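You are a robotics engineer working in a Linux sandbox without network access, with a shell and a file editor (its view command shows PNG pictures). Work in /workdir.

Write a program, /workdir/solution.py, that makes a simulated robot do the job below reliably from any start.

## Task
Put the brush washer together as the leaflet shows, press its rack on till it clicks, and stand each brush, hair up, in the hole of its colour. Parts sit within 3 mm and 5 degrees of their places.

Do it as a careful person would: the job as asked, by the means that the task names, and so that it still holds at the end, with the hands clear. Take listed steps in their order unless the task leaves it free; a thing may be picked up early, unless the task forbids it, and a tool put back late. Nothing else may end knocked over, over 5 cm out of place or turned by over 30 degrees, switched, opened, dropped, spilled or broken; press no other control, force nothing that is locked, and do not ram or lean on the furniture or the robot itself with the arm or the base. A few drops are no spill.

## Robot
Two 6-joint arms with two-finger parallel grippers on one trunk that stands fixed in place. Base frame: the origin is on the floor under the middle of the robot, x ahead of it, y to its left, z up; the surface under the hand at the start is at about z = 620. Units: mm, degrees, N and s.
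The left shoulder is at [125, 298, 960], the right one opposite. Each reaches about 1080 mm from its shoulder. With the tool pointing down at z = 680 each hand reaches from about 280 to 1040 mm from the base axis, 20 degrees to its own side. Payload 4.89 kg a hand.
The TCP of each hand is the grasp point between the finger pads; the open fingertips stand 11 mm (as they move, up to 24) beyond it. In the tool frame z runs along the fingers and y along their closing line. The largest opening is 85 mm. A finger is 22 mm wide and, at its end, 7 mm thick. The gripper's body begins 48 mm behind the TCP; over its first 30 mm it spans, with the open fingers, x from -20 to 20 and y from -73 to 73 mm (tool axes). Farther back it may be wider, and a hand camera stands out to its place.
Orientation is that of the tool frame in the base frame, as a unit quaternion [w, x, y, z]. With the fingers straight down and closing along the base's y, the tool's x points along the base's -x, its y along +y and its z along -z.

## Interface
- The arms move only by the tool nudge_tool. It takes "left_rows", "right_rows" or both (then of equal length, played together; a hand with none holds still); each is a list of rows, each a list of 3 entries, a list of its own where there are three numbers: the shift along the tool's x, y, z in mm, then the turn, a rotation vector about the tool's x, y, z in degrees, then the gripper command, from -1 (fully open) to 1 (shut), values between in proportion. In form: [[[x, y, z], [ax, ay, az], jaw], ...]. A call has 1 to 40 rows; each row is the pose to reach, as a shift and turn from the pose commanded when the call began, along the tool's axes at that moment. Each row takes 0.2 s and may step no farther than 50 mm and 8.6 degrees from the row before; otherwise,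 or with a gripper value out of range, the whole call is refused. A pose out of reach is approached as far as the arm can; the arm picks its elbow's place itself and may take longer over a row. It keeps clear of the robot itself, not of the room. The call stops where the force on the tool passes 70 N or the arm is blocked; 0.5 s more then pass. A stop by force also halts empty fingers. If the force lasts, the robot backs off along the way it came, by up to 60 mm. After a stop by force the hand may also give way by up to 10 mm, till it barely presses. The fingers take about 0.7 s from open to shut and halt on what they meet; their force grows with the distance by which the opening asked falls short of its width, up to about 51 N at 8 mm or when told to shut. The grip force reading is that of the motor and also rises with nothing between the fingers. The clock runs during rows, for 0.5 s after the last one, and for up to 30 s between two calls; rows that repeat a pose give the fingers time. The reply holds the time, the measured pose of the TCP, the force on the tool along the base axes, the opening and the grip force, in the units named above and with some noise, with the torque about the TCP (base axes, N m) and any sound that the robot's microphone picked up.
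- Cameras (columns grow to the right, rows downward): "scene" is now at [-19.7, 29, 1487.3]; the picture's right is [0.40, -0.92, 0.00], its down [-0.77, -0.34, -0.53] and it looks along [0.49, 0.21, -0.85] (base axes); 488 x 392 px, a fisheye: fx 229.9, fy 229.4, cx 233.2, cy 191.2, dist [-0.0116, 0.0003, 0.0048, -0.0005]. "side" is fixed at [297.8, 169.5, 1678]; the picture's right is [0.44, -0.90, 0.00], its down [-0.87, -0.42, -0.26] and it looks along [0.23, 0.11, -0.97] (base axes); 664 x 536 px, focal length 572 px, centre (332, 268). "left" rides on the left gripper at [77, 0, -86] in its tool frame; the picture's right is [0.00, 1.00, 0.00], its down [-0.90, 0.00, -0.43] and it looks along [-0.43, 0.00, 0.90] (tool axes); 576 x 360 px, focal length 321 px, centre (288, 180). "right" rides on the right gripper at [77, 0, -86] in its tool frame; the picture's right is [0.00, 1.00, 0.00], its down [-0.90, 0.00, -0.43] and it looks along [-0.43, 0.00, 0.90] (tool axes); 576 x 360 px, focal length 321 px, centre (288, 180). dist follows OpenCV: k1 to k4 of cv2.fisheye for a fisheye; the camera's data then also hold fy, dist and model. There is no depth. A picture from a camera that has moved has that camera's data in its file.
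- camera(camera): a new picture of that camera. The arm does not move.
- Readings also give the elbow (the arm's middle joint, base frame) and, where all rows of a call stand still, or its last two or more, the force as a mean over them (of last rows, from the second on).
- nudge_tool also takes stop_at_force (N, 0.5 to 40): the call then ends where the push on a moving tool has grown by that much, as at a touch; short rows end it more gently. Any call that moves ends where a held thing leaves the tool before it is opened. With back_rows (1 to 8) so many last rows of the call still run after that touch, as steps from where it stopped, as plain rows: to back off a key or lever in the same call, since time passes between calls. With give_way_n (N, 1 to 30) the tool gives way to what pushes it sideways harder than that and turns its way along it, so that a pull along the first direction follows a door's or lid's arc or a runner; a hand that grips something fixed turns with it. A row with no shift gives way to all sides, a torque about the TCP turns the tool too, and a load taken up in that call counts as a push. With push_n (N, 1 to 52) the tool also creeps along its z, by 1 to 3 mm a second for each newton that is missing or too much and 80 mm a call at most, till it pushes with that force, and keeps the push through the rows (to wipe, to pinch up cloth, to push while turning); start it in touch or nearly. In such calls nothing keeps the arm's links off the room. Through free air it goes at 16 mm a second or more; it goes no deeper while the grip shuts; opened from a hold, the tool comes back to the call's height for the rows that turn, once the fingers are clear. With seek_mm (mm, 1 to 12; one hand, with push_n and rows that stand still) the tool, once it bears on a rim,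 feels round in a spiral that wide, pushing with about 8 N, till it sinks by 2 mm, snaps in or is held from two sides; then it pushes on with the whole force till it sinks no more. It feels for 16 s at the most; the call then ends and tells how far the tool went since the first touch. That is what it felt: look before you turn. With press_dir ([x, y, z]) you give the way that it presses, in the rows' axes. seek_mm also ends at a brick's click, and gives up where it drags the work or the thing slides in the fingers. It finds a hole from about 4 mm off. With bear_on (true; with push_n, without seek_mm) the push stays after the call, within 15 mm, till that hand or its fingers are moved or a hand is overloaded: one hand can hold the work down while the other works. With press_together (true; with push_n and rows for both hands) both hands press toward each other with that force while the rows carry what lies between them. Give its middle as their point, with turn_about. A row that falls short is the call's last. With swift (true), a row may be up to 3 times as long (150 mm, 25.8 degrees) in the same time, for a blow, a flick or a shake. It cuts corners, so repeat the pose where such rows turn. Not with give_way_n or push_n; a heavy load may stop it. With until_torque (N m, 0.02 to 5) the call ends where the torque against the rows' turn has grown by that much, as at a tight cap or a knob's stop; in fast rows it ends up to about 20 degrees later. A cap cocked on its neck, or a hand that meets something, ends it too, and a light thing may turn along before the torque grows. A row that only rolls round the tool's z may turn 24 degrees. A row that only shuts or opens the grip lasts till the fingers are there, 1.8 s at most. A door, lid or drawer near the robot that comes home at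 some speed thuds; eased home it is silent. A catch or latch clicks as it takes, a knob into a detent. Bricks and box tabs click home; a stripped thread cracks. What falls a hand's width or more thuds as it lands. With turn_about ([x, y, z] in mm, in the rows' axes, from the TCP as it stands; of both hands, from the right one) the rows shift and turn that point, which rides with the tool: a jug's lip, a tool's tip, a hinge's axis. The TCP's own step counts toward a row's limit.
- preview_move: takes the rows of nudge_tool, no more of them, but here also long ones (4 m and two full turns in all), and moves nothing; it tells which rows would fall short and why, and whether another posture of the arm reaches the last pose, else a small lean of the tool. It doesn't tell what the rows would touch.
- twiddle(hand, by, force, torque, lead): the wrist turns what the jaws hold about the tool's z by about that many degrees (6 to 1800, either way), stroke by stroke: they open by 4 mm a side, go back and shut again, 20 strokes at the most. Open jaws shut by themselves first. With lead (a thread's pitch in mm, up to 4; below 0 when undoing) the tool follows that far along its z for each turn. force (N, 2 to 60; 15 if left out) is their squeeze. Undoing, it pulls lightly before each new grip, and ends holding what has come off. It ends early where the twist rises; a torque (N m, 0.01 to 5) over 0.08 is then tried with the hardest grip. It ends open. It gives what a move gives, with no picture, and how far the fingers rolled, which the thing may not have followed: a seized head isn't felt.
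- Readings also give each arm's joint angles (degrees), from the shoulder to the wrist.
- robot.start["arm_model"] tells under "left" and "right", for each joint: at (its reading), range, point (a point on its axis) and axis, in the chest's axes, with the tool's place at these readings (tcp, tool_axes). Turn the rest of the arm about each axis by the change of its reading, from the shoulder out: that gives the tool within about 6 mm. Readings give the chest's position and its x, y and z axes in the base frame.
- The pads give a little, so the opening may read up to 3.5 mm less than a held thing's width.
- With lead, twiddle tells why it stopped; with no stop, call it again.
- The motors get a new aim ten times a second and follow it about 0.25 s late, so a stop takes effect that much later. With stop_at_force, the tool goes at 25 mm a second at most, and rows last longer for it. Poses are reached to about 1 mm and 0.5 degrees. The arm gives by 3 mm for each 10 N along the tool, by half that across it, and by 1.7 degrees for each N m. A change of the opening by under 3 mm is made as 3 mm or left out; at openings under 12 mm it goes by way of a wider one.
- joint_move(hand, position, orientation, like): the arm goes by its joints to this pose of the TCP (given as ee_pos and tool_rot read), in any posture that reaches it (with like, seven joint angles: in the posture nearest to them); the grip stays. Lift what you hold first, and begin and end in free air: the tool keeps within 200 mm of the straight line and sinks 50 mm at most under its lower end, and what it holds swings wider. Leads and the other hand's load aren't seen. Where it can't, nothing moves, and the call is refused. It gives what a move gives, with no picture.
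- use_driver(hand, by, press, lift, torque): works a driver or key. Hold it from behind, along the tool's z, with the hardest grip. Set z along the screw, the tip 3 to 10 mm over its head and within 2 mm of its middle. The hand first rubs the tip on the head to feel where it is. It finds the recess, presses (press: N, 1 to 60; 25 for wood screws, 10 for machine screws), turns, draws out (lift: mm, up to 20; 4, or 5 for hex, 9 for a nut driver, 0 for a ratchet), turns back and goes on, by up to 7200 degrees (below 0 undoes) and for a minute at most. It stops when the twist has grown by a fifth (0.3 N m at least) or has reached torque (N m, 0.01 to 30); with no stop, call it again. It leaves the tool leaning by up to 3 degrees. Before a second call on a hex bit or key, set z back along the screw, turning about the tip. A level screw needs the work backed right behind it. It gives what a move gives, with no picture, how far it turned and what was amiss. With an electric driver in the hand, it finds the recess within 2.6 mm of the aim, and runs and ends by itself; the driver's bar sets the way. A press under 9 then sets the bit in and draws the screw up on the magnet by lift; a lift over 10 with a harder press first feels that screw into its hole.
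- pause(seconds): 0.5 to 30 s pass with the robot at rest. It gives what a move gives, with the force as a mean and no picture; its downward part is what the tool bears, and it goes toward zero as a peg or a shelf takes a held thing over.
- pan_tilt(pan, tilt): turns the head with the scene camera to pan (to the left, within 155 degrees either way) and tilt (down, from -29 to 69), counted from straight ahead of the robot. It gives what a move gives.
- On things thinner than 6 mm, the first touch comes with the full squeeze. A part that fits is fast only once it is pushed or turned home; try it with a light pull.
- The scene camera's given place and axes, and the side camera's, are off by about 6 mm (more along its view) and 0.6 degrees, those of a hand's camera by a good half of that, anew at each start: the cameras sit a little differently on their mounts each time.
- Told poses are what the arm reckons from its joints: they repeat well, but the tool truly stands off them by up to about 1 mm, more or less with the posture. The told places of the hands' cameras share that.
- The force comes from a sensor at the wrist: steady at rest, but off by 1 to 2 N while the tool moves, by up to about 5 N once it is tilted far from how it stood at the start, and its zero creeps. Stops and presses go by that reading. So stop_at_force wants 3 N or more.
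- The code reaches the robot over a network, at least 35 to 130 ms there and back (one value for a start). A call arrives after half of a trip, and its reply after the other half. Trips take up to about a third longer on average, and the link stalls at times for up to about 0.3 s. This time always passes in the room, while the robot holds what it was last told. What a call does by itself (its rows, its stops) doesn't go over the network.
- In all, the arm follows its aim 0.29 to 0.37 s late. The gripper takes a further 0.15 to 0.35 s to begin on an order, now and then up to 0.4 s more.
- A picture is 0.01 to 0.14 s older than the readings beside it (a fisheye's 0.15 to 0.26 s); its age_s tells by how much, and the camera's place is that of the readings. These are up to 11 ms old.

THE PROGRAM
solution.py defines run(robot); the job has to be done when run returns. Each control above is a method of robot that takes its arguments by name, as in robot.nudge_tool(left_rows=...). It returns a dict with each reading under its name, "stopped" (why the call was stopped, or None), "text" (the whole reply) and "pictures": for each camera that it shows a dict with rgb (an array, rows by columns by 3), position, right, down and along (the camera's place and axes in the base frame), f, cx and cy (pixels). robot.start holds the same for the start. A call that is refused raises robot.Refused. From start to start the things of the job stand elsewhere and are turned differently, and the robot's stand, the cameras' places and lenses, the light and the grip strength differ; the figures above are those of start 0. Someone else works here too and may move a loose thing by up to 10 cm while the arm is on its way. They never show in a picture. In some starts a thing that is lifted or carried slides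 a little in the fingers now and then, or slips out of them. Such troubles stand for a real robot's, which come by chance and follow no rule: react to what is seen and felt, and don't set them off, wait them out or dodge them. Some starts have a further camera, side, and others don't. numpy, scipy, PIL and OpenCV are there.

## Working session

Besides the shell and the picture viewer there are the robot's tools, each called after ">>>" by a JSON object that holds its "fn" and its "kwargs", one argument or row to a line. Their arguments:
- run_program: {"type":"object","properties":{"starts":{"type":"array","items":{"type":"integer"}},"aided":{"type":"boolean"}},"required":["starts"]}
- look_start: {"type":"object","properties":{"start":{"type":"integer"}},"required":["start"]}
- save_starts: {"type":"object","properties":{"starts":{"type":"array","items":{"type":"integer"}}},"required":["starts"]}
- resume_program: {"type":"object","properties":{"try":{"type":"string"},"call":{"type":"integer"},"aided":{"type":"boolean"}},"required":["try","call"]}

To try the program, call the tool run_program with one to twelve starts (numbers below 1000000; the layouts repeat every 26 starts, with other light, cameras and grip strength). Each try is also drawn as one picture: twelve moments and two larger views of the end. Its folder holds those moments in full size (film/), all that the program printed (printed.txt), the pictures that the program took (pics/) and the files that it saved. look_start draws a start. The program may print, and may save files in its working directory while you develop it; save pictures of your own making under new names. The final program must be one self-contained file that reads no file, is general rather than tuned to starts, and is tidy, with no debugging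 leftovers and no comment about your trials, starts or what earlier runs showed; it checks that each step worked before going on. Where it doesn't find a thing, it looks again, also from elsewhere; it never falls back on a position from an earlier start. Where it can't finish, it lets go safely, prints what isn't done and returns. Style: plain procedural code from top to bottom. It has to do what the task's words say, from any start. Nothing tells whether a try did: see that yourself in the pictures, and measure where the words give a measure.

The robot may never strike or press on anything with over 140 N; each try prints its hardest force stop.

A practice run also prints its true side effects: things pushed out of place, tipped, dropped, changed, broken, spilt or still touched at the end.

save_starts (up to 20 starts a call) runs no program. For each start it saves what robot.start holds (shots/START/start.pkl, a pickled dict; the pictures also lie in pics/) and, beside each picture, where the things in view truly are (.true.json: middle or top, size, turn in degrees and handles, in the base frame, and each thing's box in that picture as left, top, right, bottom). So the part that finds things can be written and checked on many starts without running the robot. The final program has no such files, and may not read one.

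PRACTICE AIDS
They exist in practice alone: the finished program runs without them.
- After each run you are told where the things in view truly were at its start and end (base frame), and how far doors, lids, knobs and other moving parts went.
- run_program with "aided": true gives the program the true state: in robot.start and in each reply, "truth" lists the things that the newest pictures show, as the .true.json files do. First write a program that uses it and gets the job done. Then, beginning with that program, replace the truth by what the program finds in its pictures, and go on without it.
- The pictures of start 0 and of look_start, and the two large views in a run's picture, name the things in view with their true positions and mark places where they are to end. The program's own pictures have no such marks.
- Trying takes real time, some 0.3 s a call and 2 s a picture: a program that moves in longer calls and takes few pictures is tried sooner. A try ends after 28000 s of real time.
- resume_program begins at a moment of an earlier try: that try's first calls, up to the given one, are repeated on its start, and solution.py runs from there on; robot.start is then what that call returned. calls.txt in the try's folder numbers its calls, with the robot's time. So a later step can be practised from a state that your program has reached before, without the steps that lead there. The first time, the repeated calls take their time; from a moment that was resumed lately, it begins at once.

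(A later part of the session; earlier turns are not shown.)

```bash
cd /workdir; cat dev/lg.sh; for s in 135 139 141; do echo == $s; grep -n "=====.*brush" runs/022_start$s/log.txt | head -1 | cut -d: -f1 | xargs -I{} tail -n +{} runs/022_start$s/log.txt | grep -E "=====| look |peck|seated|left " | grep -v nudge | cut -c1-130; done
```

```text
#!/bin/bash
# usage: lg.sh run from [count]
grep -v "  fit \|snap [lrs]\|look \|spot \[\]" /workdir/runs/$1/log.txt | sed -n "/$2/,\$p" | grep -v "nudge.* {} .*[0-9.]\] $" | sed -E "s/\[ *-?[0-9]+\. +-?[0-9]+\. +-?[0-9]+\. +-?[0-9]+\. +-?[0-9]+\. +-?[0-9]+\.\] //; s/\{'stop_at_force': ([0-9]+)\}/F\1/; s/'press_dir': \[[^]]*\]//; s/ \(right hand\)| \(left hand\)//; s/: the force on the tool changed by as much as was asked.*//; s/ +/ /g" | cut -c1-${4:-200} | head -${3:-60}
== 135
 727.3 c292 ===== red brush
 727.3 c292 seated? red brush [-213.94 -323.37   -1.38   -0.16   90.1     0.36]
 738.4 c295 look right red brush 240
 754.3 c299 look right red brush 240
 754.3 c300 seated? red brush [-213.77 -323.6     4.53   -0.12   90.29    0.32]
 795.7 c315 look left red brush 550
 795.7 c316 snap left cpu 76.55
 796.9 c319 snap left cpu 76.74
 801.4 c324 snap left cpu 77.02
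 814.6 c328 seated [ 0.5   0.28 -0.43  0.17 -0.39 -0.07]
 820.2 c334 snap left cpu 77.36
 820.2 c334 left red brush 1.00 22.20
 820.2 c334 seated? red brush [ 1.9   0.04 -4.1   0.09 -2.02 -0.07]
 820.2 c334 ===== yellow brush
 820.2 c334 seated? yellow brush [-208.36 -207.19   -3.73    0.22   90.16   -0.17]
 839.5 c339 look right yellow brush 240
 855.5 c343 look right yellow brush 240
 855.5 c344 seated? yellow brush [-213.66 -209.98    6.12    0.05   90.68   -0.01]
 896.2 c358 look left yellow brush 610
 896.2 c359 snap left cpu 79.57
 897.4 c362 snap left cpu 79.77
 901.7 c367 snap left cpu 80.07
 915.3 c371 seated [-0.33  0.37 -0.3   0.12  0.04 -0.13]
 921.0 c377 snap left cpu 80.44
 921.0 c377 left yellow brush 0.98 25.40
 921.0 c377 seated? yellow brush [ 0.49  0.16  2.43  0.27 -0.92  0.08]
 921.0 c377 ===== green brush
 921.0 c377 seated? green brush [-213.54 -280.9    -0.5    -0.22   90.22    0.41]
 940.5 c382 look right green brush 240
 956.4 c386 look right green brush 240
 956.4 c387 seated? green brush [-213.27 -280.26    4.52   -0.21   90.17    0.41]
 994.8 c400 look left green brush 610
 994.8 c401 snap left cpu 82.58
 996.0 c404 snap left cpu 82.78
1000.9 c409 snap left cpu 83.70
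1014.7 c413 seated [ 0.06 -0.29 -2.71 -0.18 -0.05 -0.16]
1020.4 c419 snap left cpu 84.04
1020.4 c419 left green brush 0.95 23.00
1020.4 c419 seated? green brush [ 1.59 -0.39 -2.5   1.23  0.93  0.2 ]
1032.3 c423 look right basin 380
== 139
 924.6 c343 ===== red brush
 924.6 c343 seated? red brush [-211.11 -322.39    0.88   -0.04   90.2    -0.28]
 936.1 c346 look right red brush 240
 952.5 c350 look right red brush 240
 952.5 c351 seated? red brush [-212.29 -322.92    6.48   -0.06   90.34   -0.26]
1017.1 c368 look left red brush 490
1017.1 c369 snap left cpu 101.39
1018.4 c372 snap left cpu 101.59
1023.6 c377 snap left cpu 102.59
1037.8 c381 seated [ 0.04  0.16 -2.47 -0.09 -0.16  0.32]
1043.6 c387 snap left cpu 102.93
1043.6 c387 left red brush 0.84 26.68
1043.6 c387 seated? red brush [ 0.79  0.63  6.62  2.22  1.28 -0.21]
1043.6 c387 ===== yellow brush
1043.6 c387 seated? yellow brush [-211.76 -210.65    3.99   -1.     85.94    0.64]
1086.3 c395 look right yellow brush 240
1104.6 c399 look right yellow brush 240
1110.2 c402 look right yellow brush 240
1110.2 c403 seated? yellow brush [-211.57 -209.44    6.81    0.3    90.4    -0.7 ]
1173.0 c419 look left yellow brush 550
1173.0 c420 snap left cpu 114.82
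1174.2 c423 snap left cpu 115.01
1178.7 c428 snap left cpu 115.29
1192.7 c432 seated [-0.47 -0.05 -3.1   0.19  0.25 -0.08]
1198.5 c438 snap left cpu 115.60
1198.5 c438 left yellow brush 0.99 25.63
1198.5 c438 seated? yellow brush [-0.59  0.68  0.62 -0.12  0.11 -0.15]
1198.5 c438 ===== green brush
1198.5 c438 seated? green brush [-209.85 -280.81    0.65   -0.02   90.64   -0.3 ]
1239.5 c445 look right green brush 240
1255.5 c449 look right green brush 240
1255.5 c450 seated? green brush [-210.38 -280.29    6.26   -0.     90.16   -0.31]
1327.6 c467 look left green brush 270
1327.6 c468 snap left cpu 118.39
1328.8 c471 snap left cpu 118.59
1333.5 c476 snap left cpu 118.87
1337.7 c481 snap left cpu 119.82
1342.1 c486 snap left cpu 120.77
1346.0 c491 snap left cpu 121.68
1350.8 c493 peck [ 0.25  0.12 53.6   0.26 -0.12  0.26]
1355.5 c496 peck [-1.2  -0.32 53.96 -0.26  0.13 -0.31]
1360.6 c499 peck [ 0.89  1.09 53.75  0.3   0.13  0.15]
1365.5 c502 peck [ 0.74 -2.01 53.85 -0.05 -0.38 -0.22]
1370.7 c505 peck [-0.32  1.26 53.85 -0.11  0.13  0.24]
1376.7 c508 peck [-3.42  0.35 50.87 -0.16  0.13 -0.27]
1393.2 c513 seated [ 2.84 -0.22 -5.26 -0.11  0.13  0.24]
1399.1 c519 snap left cpu 122.75
1399.1 c519 left green brush 0.82 19.00
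1399.1 c519 seated? green brush [ 4.86 -0.2   2.43 -0.53 -0.05 -0.02]
1444.2 c527 look right basin 380
== 141
 668.5 c279 ===== red brush
 668.5 c279 seated? red brush [-212.38 -321.42   -0.95   -0.01   90.4     0.27]
 679.9 c282 look right red brush 240
 696.2 c286 look right red brush 240
 696.2 c287 seated? red brush [-212.52 -321.95    5.51    0.06   90.44    0.2 ]
 737.1 c301 look left red brush 550
 737.1 c302 snap left cpu 81.83
 738.4 c305 snap left cpu 82.02
 743.1 c310 snap left cpu 82.31
 756.6 c314 seated [ 0.07 -0.94 -1.62 -0.24 -0.    0.07]
 762.4 c320 snap left cpu 82.64
 762.4 c320 left red brush 0.92 24.00
 762.4 c320 seated? red brush [-0.94 -1.31  2.29  0.05 -0.2  -0.26]
 762.4 c320 ===== yellow brush
 762.4 c320 seated? yellow brush [-212.85 -209.02    8.33    0.96   94.07   -0.95]
 781.3 c325 look right yellow brush 240
 797.4 c329 look right yellow brush 240
 797.4 c330 seated? yellow brush [-214.34 -209.87    6.      0.05   90.56   -0.02]
 839.1 c344 look left yellow brush 610
 839.1 c345 snap left cpu 84.77
 840.4 c348 snap left cpu 84.97
 844.9 c353 snap left cpu 85.27
 858.9 c357 seated [-0.85 -0.19 -2.85  0.11  0.15 -0.  ]
 864.6 c363 snap left cpu 85.62
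 864.6 c363 left yellow brush 0.91 25.00
 864.6 c363 seated? yellow brush [ 0.49 -0.24  2.59  1.32 -0.89  0.03]
 864.6 c363 ===== green brush
 864.6 c363 seated? green brush [-213.73 -279.98   -0.48   -0.12   90.19    0.21]
 884.4 c368 look right green brush 240
 900.4 c372 look right green brush 240
 900.4 c373 seated? green brush [-213.75 -279.76    4.98   -0.05   90.26    0.14]
 940.9 c387 look left green brush 610
 940.9 c388 snap left cpu 87.76
 942.2 c391 snap left cpu 87.97
 946.9 c396 snap left cpu 88.29
 960.1 c400 seated [ 0.06 -0.53 -0.14 -0.19 -0.11  0.26]
 965.9 c406 snap left cpu 88.64
 965.9 c406 left green brush 0.95 26.20
 965.9 c406 seated? green brush [ 0.87  0.03  2.61 -0.24  0.63 -0.12]
 977.9 c410 look right basin 380
```

```bash
cd /workdir; grep -n -B12 -A14 "TROUBLE the rack could not" runs/022_start136/log.txt | cut -c1-330 | grep -v " fit "; grep -c peck runs/022_*/log.txt
```

```text
546- 674.7 c247 hold? rack 0.88 58.07
547- 674.7 c247 hold rack [ 0.07  0.3   0.    0.2  -0.13 -0.14]
548- 674.7 c247 goal rack 0 2.38 0
549- 674.7 c247 no way right [ 31.3   68.56  42.51  90.62 120.05 126.86]
550: 674.7 c247 TROUBLE the rack could not be brought over its place
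551- 680.8 c248 nudge right 9 {'stop_at_force': 25} off 0.70 0.00 [ 1.3 -0.1  0.1] 33.90 [  24.   52.   91.  151.  144. -100.] 
552- 680.8 c249 snap right cpu 86.80
runs/022_start135/log.txt:0
runs/022_start136/log.txt:0
runs/022_start139/log.txt:6
runs/022_start141/log.txt:0
runs/022_start142/log.txt:0
runs/022_start143/log.txt:0
```

```bash
cd /workdir; sed -n '520,640p' runs/022_start136/log.txt | grep -v " fit " | cut -c1-300
```

```text
 662.9 c239 nudge right 15 {} off 0.30 0.30 [0.1 0.7 1.1] 52.40 [ 27.  57.  89. 150. 144. -95.] 
 664.1 c241 snap right cpu 83.26
 665.3 c242 nudge right 1 {} off 0.50 0.20 [1.6 0.5 0.7] 52.40 [ 27.  57.  88. 149. 144. -94.] 
 668.0 c243 nudge right 10 {'stop_at_force': 6} off 0.20 0.20 [0.3 1.4 1.3] 52.40 [ 24.  61.  88. 156. 144. -99.] 
 670.0 c244 nudge right 6 {'stop_at_force': 4} off 0.70 0.30 [0.9 0.4 0.8] 52.40 [  24.   61.   88.  157.  144. -100.] 
 670.0 c244 arrived [-0.02  0.68  0.19 -0.31  0.07  0.07]
 672.0 c245 nudge right 3 {} off 0.30 0.20 [0.4 0.7 0.6] 33.90 [  24.   61.   88.  158.  144. -100.] 
 674.7 c246 nudge right 10 {'stop_at_force': 30} off 0.60 0.20 [ 0.7  0.7 -0.6] 33.90 [  24.   56.   90.  154.  144. -100.] 
 674.7 c247 snap right cpu 83.41
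 674.7 c247 hold? rack 0.88 58.07
 674.7 c247 hold rack [ 0.07  0.3   0.    0.2  -0.13 -0.14]
 674.7 c247 goal rack 0 2.38 0
 674.7 c247 no way right [ 31.3   68.56  42.51  90.62 120.05 126.86]
 674.7 c247 TROUBLE the rack could not be brought over its place
 680.8 c248 nudge right 9 {'stop_at_force': 25} off 0.70 0.00 [ 1.3 -0.1  0.1] 33.90 [  24.   52.   91.  151.  144. -100.] 
 680.8 c249 snap right cpu 86.80
 680.8 c249 hold? rack 0.85 57.30
 680.8 c249 hold rack [ 0.01 -0.   -0.    0.07  0.01 -0.  ]
 680.8 c249 goal rack 0 2.41 0
 690.8 c250 nudge right 32 {} off 0.60 0.10 [ 1.6 -0.7  0. ] 33.90 [  8.  38.  62. 135. 102. -23.] 
 697.8 c251 nudge right 31 {} off 0.80 0.30 [-0.6 -0.2 -1.5] 33.90 [ 31.  68.  42.  91. 120. 122.] 
 698.9 c252 nudge right 2 {} off 0.30 0.20 [ 0.3  0.2 -1.5] 33.90 [ 31.  68.  43.  91. 120. 127.] 
 703.0 c253 nudge left 16 {} off 0.60 0.20 [ 1.1  0.3 -0.1] 85.00 [  8. -29. 140. 142.  78. -18.] 
 704.1 c254 look left rack 610
 704.1 c255 snap left cpu 89.57
 705.4 c257 snap right cpu 89.67
 705.4 c258 snap left cpu 89.76
 705.4 c258 washer basin 0.89 143.04
 705.4 c258 hold? rack 0.88 90.82
 705.4 c258 hold rack [  38.08    0.23   52.38  145.91    0.17 -105.37]
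 705.4 c258 offset [  -1.38    0.34  108.28 -179.95   -0.07   -0.01]
 707.8 c259 nudge right 22 {} off 2.40 92.10 [ 0.1 -0.2 -1.7] 33.90 [ 29.  86.   5.  58. 113. 120.] right hand out of reach, approached as far as the arm can: row 5 (row 5: joint 3 at its end (1 is at the shoulder); short by 2.0 mm and 7.0 degrees)
 707.8 c260 TROUBLE row 1 steps farther than a row can; nothing moved
 707.8 c261 snap right cpu 90.10
 707.8 c261 hold? rack 1.00 31.98
 707.8 c261 hold rack [  38.09    0.18   52.52  145.9     0.19 -105.41]
 707.8 c261 goal rack 0 2.22 0
 712.0 c262 nudge left 15 {} off 0.80 0.20 [ 0.4 -0.1  0. ] 85.00 [  0. -32. 140. 108.  90.  -0.] 
 714.4 c263 nudge right 8 {} off 0.90 0.10 [-0.6  0.6 -1.4] 33.90 [ 31.  68.  43.  91. 120. 127.] 
 718.4 c264 nudge left 16 {} off 0.40 0.20 [1.2 0.7 0.3] 85.00 [  9. -29. 140. 143.  78. -18.] 
 719.5 c265 look left rack 610
 719.5 c266 snap left cpu 90.42
 720.9 c268 snap right cpu 90.52
 720.9 c269 snap left cpu 90.61
 720.9 c269 washer basin 0.87 149.89
 720.9 c269 hold? rack 0.89 91.31
 720.9 c269 hold rack [  37.92    0.22   52.64  145.88    0.2  -105.41]
 720.9 c269 offset [  2.03   3.94 108.03 179.82  -1.64  -0.08]
 723.3 c270 nudge right 22 {} off 2.50 91.50 [ 0.8  1.4 -1.7] 33.90 [ 29.  88.   1.  56. 113. 120.] right hand out of reach, approached as far as the arm can: row 5 (row 5: joint 3 at its end (1 is at the shoulder); short by 2.0 mm and 7.0 degrees)
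 723.3 c271 TROUBLE row 1 steps farther than a row can; nothing moved
 727.9 c272 nudge left 16 {} off 1.10 0.40 [1.1 0.6 0.3] 85.00 [  0. -32. 140. 108.  90.   0.] 
 736.7 c273 nudge right 35 {} off 0.40 0.20 [ 1.8 -1.2 -0.3] 33.90 [ 19.  65.  82. 193.  58. 153.] 
 737.8 c275 snap right cpu 92.50
 737.8 c275 hold? rack 1.00 32.69
 737.8 c275 hold rack [ 36.03   0.3   57.63 149.57   0.26 -99.97]
 740.5 c276 nudge right 22 {} off 32.20 83.00 [ 1.5 -0.6  0.3] 33.90 [ 27.  67.  81. 202.  86. 175.] right hand out of reach, approached as far as the arm can: row 6 (row 6: joint 6 at its end (1 is at the shoulder); short by 2.0 mm and 3.0 degrees)
 740.5 c277 TROUBLE row 1 steps farther than a row can; nothing moved
 740.5 c278 snap right cpu 93.19
 740.5 c278 hold? rack 0.92 58.80
 740.5 c278 hold rack [-0.04  0.05 -0.19 -0.05 -0.1   0.03]
 740.5 c278 goal rack 0 1.85 0
 750.5 c279 nudge right 40 {} off 1.10 0.30 [ 0.1  1.1 -0.8] 33.90 [ 32.  58.  47.  96. 119. 134.] 
 752.7 c280 nudge right 7 {} off 0.50 0.20 [-0.1  0.  -1.2] 33.90 [ 31.  65.  48.  96. 117. 124.] 
 756.5 c281 nudge left 15 {} off 1.10 0.20 [1.1 0.3 0.4] 85.00 [  8. -30. 140. 142.  78. -18.] 
 757.7 c282 look left rack 610
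 757.7 c283 snap left cpu 94.36
```

```bash
cd /workdir; sed -n '/1327.6 c467 look/,$p' runs/022_start139/log.txt | cut -c1-210 | grep -v "snap " | head -90
```

```text
1327.6 c467 look left green brush 270
1328.8 c471   fit 312 rack 2 share 1.00 w 13 x [ 0.09  0.48 -0.26 -0.    0.02 -0.1 ] at [720.37 -99.28 637.21   0.33   0.01 -90.43]
1328.8 c471 washer rack 1.00 13.37
1328.8 c471   fit 313 green brush 2 share 0.89 w 24 x [-0.66  0.21 -0.67 -0.17 -1.32  0.14] at [ 721.57 -150.8   740.91    0.54   -1.32   -0.47]
1328.8 c471 hold? green brush 0.89 24.17
1328.8 c471 hold green brush [-0.76  0.33 -0.63 -0.17 -1.32  0.14]
1328.8 c471 offset [ 2.08  1.   95.96  0.33 -1.11 -0.04]
1330.1 c472 nudge right 1 {} off 0.70 0.30 [-1.2 -0.3  0.9] 10.50 [ 15.  39. 111. 193. 100.  11.] 
1332.4 c473 nudge right 8 {'stop_at_force': 6} off 0.60 0.30 [-2.  -0.4  1.1] 10.50 [ 15.  44. 111. 198. 100.  11.] 
1333.5 c476   fit 314 rack 2 share 0.94 w 53 x [-0.47 -0.58  0.61  0.13 -0.02  0.04] at [719.84 -98.81 637.79   0.41  -0.11 -90.39]
1333.5 c476 washer rack 0.94 52.81
1333.5 c476   fit 315 green brush 2 share 0.80 w 23 x [ 0.47 -0.03 -0.23 -0.04 -0.08  0.04] at [ 719.55 -151.35  705.33    0.56   -0.42   -0.37]
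1333.5 c476   fit 316 green brush 2 share 0.79 w 22 x [ 3.   -0.07  3.67 -0.08 -2.01  0.08] at [ 723.93 -151.31  701.15    0.6    -2.36   -0.37]
1333.5 c476   fit 317 green brush 2 share 0.79 w 22 x [ 2.82 -0.08 -2.47 -0.07  8.27  0.04] at [ 728.22 -151.43  707.15    0.56   -7.07   -0.36]
1333.5 c476   fit 318 green brush 2 share 0.76 w 24 x [ -7.12  -0.25  -9.43  -0.07 -13.93   0.15] at [ 716.53 -151.43  717.04    0.66    0.73   -0.4 ]
1333.5 c476   fit 319 green brush 2 share 0.46 w 26 x [13.03  0.15 -1.49  0.45  4.41 -0.12] at [ 753.21 -152.38  711.86   -0.06  -25.93   -0.49]
1333.5 c476   fit 320 green brush 2 share 0.34 w 33 x [-9.04  0.03 -3.03 -0.22 -2.9   0.75] at [ 676.13 -149.79  720.85    1.34   26.75   -0.55]
1333.5 c476   fit 321 green brush 2 share 0.82 w 21 x [-3.63 -0.22 -3.78 -0.15 -4.47  0.16] at [ 728.86 -151.25  699.83    0.7    -4.81   -0.38]
1333.5 c476   fit 322 green brush 2 share 0.89 w 22 x [-5.42 -0.17 -1.52 -0.16  9.09  0.1 ] at [ 731.45 -151.27  700.05    0.66   -6.25   -0.35]
1333.5 c476   fit 323 green brush 2 share 0.48 w 29 x [ 1.92  0.26 -1.53 -0.3  -6.61  0.46] at [ 703.66 -149.9   693.01    1.07    8.04   -0.41]
1333.5 c476   fit 324 green brush 2 share 0.48 w 29 x [ 5.19  0.25  4.29  0.41  6.63 -0.11] at [ 757.99 -152.25  699.22   -0.01  -23.71   -0.48]
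1333.5 c476   fit 325 green brush 2 share 0.36 w 32 x [-6.43  0.22  4.89 -0.22 -3.41  0.67] at [ 681.32 -149.54  701.03    1.27   26.25   -0.51]
1333.5 c476   fit 326 green brush 2 share 0.76 w 24 x [-7.88 -0.13  0.65 -0.14 -4.5   0.15] at [ 735.99 -151.13  687.65    0.68   -4.84   -0.37]
1333.5 c476   fit 327 green brush 2 share 0.80 w 21 x [-8.06 -0.15 -0.19 -0.17  6.53  0.1 ] at [ 737.98 -151.19  689.94    0.66   -8.82   -0.35]
1333.5 c476   fit 328 green brush 2 share 0.67 w 27 x [ -9.16  -0.2    4.48  -0.1  -11.71   0.2 ] at [ 728.53 -151.12  684.73    0.72    2.95   -0.41]
1333.5 c476   fit 329 green brush 2 share 0.49 w 32 x [ 0.76  0.8   0.31  0.82  4.68 -0.19] at [ 760.9  -152.66  694.92   -0.41  -25.66   -0.61]
1333.5 c476   fit 330 green brush 2 share 0.38 w 31 x [-6.01  0.17 -2.49 -0.29 -6.66  0.91] at [ 683.54 -148.91  692.22    1.5    22.99   -0.57]
1333.5 c476 hold? green brush 0.89 21.78
1333.5 c476 hold green brush [ 4.12 -0.17  5.68 -0.15 -5.91  0.12]
1333.5 c476 offset [12.41 -0.22 54.35  0.49 -5.92  0.05]
1335.7 c477 nudge right 2 {} off 0.70 0.10 [-1.6 -0.2  0.6] 10.50 [ 15.  40. 109. 187.  99.  12.] 
1336.6 c478 nudge right 1 {'stop_at_force': 6} off 0.50 0.20 [-1.4  0.   0.8] 10.50 [ 15.  40. 109. 187.  99.  12.] 
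1337.7 c481   fit 331 rack 2 share 0.99 w 58 x [-0.02  0.71  0.1  -0.01  0.   -0.14] at [720.5  -98.79 637.95   0.41  -0.1  -90.52]
1337.7 c481 washer rack 0.99 57.78
1337.7 c481   fit 332 green brush 2 share 0.81 w 25 x [-0.45 -0.   -0.3  -0.03  0.29  0.02] at [ 718.97 -150.65  706.3     0.37    0.06   -0.48]
1337.7 c481   fit 333 green brush 2 share 0.88 w 33 x [-3.01  0.14 -5.24  0.21  6.83 -0.18] at [ 705.28 -150.98  711.43    0.09    6.6    -0.5 ]
1337.7 c481   fit 334 green brush 2 share 0.83 w 24 x [ 1.13  0.02  2.83 -0.03 14.18  0.01] at [ 721.79 -150.67  703.06    0.36   -1.05   -0.47]
1337.7 c481   fit 335 green brush 2 share 0.87 w 34 x [-4.16  0.34 -5.61  0.18 -8.   -0.27] at [ 705.63 -150.88  712.44    0.05    6.77   -0.45]
1337.7 c481   fit 336 green brush 2 share 0.45 w 28 x [ 2.16  0.31  2.92  0.83 15.5  -0.13] at [ 746.78 -152.26  708.19   -0.54  -14.73   -0.62]
1337.7 c481   fit 337 green brush 2 share 0.40 w 33 x [-6.92  0.06  7.41 -0.25 -4.61  0.62] at [ 681.08 -149.04  710.73    1.1    25.16   -0.75]
1337.7 c481   fit 338 green brush 2 share 1.00 w 18 x [-7.11  0.2   2.77  0.06  3.32 -0.06] at [ 719.55 -150.73  695.67    0.26    3.09   -0.48]
1337.7 c481   fit 339 green brush 2 share 0.81 w 21 x [-6.4   0.27  7.38  0.11 16.02 -0.06] at [ 723.67 -150.77  692.27    0.21    0.79   -0.49]
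1337.7 c481   fit 340 green brush 2 share 0.58 w 31 x [-12.52   0.16 -13.9    0.08  -8.33  -0.12] at [ 709.5  -150.77  712.23    0.23    6.44   -0.48]
1337.7 c481   fit 341 green brush 2 share 0.46 w 29 x [-3.45  0.41  3.71  0.35 18.49 -0.06] at [ 742.4  -151.26  697.85   -0.06  -11.74   -0.52]
1337.7 c481   fit 342 green brush 2 share 0.41 w 35 x [-5.29  0.36  1.44 -0.24 -4.46  0.51] at [ 676.78 -148.78  702.56    1.01   25.31   -0.7 ]
1337.7 c481   fit 343 green brush 2 share 0.84 w 21 x [-6.97  0.43  1.88  0.16 -0.66 -0.15] at [ 727.55 -150.89  684.77    0.12   -0.89   -0.46]
1337.7 c481   fit 344 green brush 2 share 0.86 w 21 x [-11.46   0.37   2.47   0.16  13.38  -0.07] at [ 727.47 -150.84  687.93    0.16   -1.85   -0.49]
1337.7 c481   fit 345 green brush 2 share 0.85 w 22 x [ -5.71   0.34   1.87   0.07 -11.48  -0.14] at [ 722.99 -150.77  683.97    0.21    3.28   -0.45]
1337.7 c481   fit 346 green brush 2 share 0.51 w 28 x [-11.36  -0.34   3.63  -0.7   17.39   0.09] at [ 747.25 -149.74  691.91    0.96  -12.84   -0.24]
1337.7 c481   fit 347 green brush 2 share 0.41 w 33 x [-8.28  0.29 -1.22 -0.26 -6.05  0.55] at [ 681.99 -148.71  693.56    1.05   23.71   -0.7 ]
1337.7 c481 hold? green brush 0.87 34.08
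1337.7 c481 hold green brush [-4.16  0.4  -5.55  0.22  7.   -0.25]
1337.7 c481 offset [-13.91   0.1   66.69  -0.18   7.09   0.06]
1339.9 c482 nudge right 2 {} off 0.40 0.40 [-1.8 -0.6  1.2] 10.50 [ 15.  43. 111. 198. 101.  11.] 
1341.0 c483 nudge right 2 {'stop_at_force': 6} off 0.50 0.40 [-1.6 -0.3  1.4] 10.50 [ 15.  44. 111. 199. 101.  11.] 
1342.1 c486   fit 348 rack 2 share 1.00 w 39 x [ 0.24 -0.12 -0.17 -0.23  0.01  0.14] at [720.23 -99.03 637.79   0.24   0.08 -90.38]
1342.1 c486 washer rack 1.00 38.90
1342.1 c486   fit 349 green brush 2 share 0.88 w 23 x [-0.68 -0.11 -0.07 -0.1  -1.77  0.11] at [ 723.19 -151.2   706.73    0.03   -1.89   -0.39]
1342.1 c486   fit 350 green brush 2 share 0.86 w 23 x [-0.34 -0.19  0.2  -0.12 -2.14  0.13] at [ 723.82 -151.23  706.38    0.06   -2.26   -0.39]
1342.1 c486   fit 351 green brush 2 share 0.72 w 22 x [-1.47 -0.28  1.95 -0.22  9.76  0.14] at [ 731.41 -151.24  706.77    0.13   -5.36   -0.35]
1342.1 c486   fit 352 green brush 2 share 0.77 w 24 x [ -2.87  -0.23  -3.99  -0.06 -14.78   0.13] at [ 718.38 -151.28  710.71    0.04    0.1    -0.41]
1342.1 c486   fit 353 green brush 2 share 0.51 w 24 x [ 2.31 -0.07 -1.72  0.12 15.63 -0.03] at [ 742.16 -151.78  710.86   -0.28  -14.49   -0.38]
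1342.1 c486   fit 354 green brush 2 share 0.32 w 33 x [-5.66 -0.68  1.79  0.2   1.27 -0.6 ] at [ 669.8  -152.72  719.17   -0.59   31.15   -0.31]
1342.1 c486   fit 355 green brush 2 share 0.86 w 19 x [-1.85 -0.22 -0.48 -0.15 -5.84  0.17] at [ 732.27 -151.23  697.02    0.09   -5.96   -0.38]
1342.1 c486   fit 356 green brush 2 share 0.81 w 21 x [-7.07 -0.27  4.18 -0.23 10.61  0.14] at [ 733.23 -151.2   697.09    0.14   -4.51   -0.35]
1342.1 c486   fit 357 green brush 2 share 0.45 w 32 x [-10.42  -0.53  -0.98   0.07  -3.9   -0.04] at [ 706.95 -151.92  702.23   -0.13   10.98   -0.43]
1342.1 c486   fit 358 green brush 2 share 0.56 w 25 x [ 1.9   0.08 -1.29  0.23  9.02 -0.06] at [ 751.96 -151.98  703.58   -0.43  -21.1    -0.39]
1342.1 c486   fit 359 green brush 2 share 0.43 w 30 x [-15.03  -0.     5.73   0.1  -12.88  -0.36] at [ 706.04 -151.95  702.79   -0.39   17.     -0.32]
1342.1 c486   fit 360 green brush 2 share 0.67 w 24 x [-8.96 -0.13  0.72 -0.12 -4.6   0.13] at [ 736.63 -151.27  688.81    0.04   -4.72   -0.38]
1342.1 c486   fit 361 green brush 2 share 0.74 w 20 x [-8.54 -0.02  1.12 -0.09  6.77  0.05] at [ 738.32 -151.32  689.6    -0.04   -8.35   -0.35]
1342.1 c486   fit 362 green brush 2 share 0.53 w 27 x [ -6.39  -0.23   9.39  -0.12 -15.85   0.25] at [ 738.8  -151.21  680.81    0.16   -0.97   -0.44]
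1342.1 c486   fit 363 green brush 2 share 0.53 w 29 x [-3.04  0.19  1.95  0.29  5.63 -0.07] at [ 762.71 -152.16  695.57   -0.51  -24.48   -0.4 ]
1342.1 c486   fit 364 green brush 2 share 0.34 w 30 x [-7.02  0.06  1.29 -0.23 -9.16  0.82] at [ 691.87 -149.27  689.95    0.82   20.71   -0.64]
1342.1 c486 hold? green brush 0.88 22.86
1342.1 c486 hold green brush [-0.83 -0.19 -0.04 -0.1  -1.77  0.11]
1342.1 c486 offset [ 3.58  0.01 61.22 -0.16 -1.79 -0.  ]
1344.0 c487 nudge right 1 {} off 0.70 0.40 [-1.2 -0.6  1.3] 10.50 [ 15.  43. 111. 196. 101.  11.] 
1344.9 c488 nudge right 1 {'stop_at_force': 6} off 0.80 0.40 [-1.7 -0.4  1.7] 10.50 [ 15.  43. 111. 196. 101.  11.] 
1346.0 c491   fit 365 rack 2 share 0.98 w 52 x [-0.04 -0.19  0.13  0.16 -0.09 -0.2 ] at [720.1  -99.04 637.91   0.28  -0.11 -90.58]
1346.0 c491 washer rack 0.98 51.74
1346.0 c491   fit 366 green brush 2 share 0.88 w 20 x [-0.18 -0.09  0.62 -0.08 -0.85  0.09] at [ 722.03 -152.37  705.35    0.04   -1.25   -0.44]
1346.0 c491   fit 367 green brush 2 share 0.84 w 21 x [ 0.57 -0.18  0.25 -0.11 -1.43  0.12] at [ 722.26 -152.38  705.23    0.08   -1.83   -0.44]
1346.0 c491   fit 368 green brush 2 share 0.75 w 24 x [-0.17 -0.19 -3.81 -0.11 11.79  0.07] at [ 723.21 -152.43  709.12    0.04   -3.61   -0.41]
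1346.0 c491   fit 369 green brush 2 share 0.83 w 23 x [  0.62  -0.2    0.5   -0.08 -14.29   0.15] at [ 718.57 -152.37  704.63    0.1     0.31   -0.47]
1346.0 c491   fit 370 green brush 2 share 0.44 w 24 x [ 1.19  0.03  4.    0.36 16.81 -0.09] at [ 745.07 -153.32  706.75   -0.5   -13.59   -0.47]
1346.0 c491   fit 371 green brush 2 share 0.50 w 30 x [-14.08  -0.28  12.39  -0.09 -15.89   0.34] at [ 713.29 -152.08  706.94    0.33   13.71   -0.6 ]
1346.0 c491   fit 372 green brush 2 share 0.83 w 19 x [-5.93 -0.15  3.85 -0.12 -1.09  0.12] at [ 729.08 -152.42  695.02    0.09   -1.49   -0.44]
1346.0 c491   fit 373 green brush 2 share 0.87 w 23 x [-5.97 -0.22 -0.6  -0.17 10.97  0.1 ] at [ 728.81 -152.41  699.23    0.1    -4.43   -0.4 ]
1346.0 c491   fit 374 green brush 2 share 0.65 w 25 x [-12.88  -0.22  -6.68  -0.07 -11.03   0.14] at [ 719.84 -152.38  707.03    0.1     3.57   -0.49]
1346.0 c491   fit 375 green brush 2 share 0.53 w 26 x [ 3.43  0.37  1.82  0.56  9.98 -0.14] at [ 751.29 -153.54  699.59   -0.73  -20.42   -0.48]
```

```bash
cd /workdir/runs/022_start139; python3 -c "
import cv2,numpy as np
ims=[cv2.imread(f'f{n}.jpg') for n in (313,315,333)]
cv2.imwrite('/tmp/v.png',cv2.resize(np.concatenate(ims,0),None,fx=.85,fy=.85,interpolation=cv2.INTER_AREA))"
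```

```text
(no output)
```

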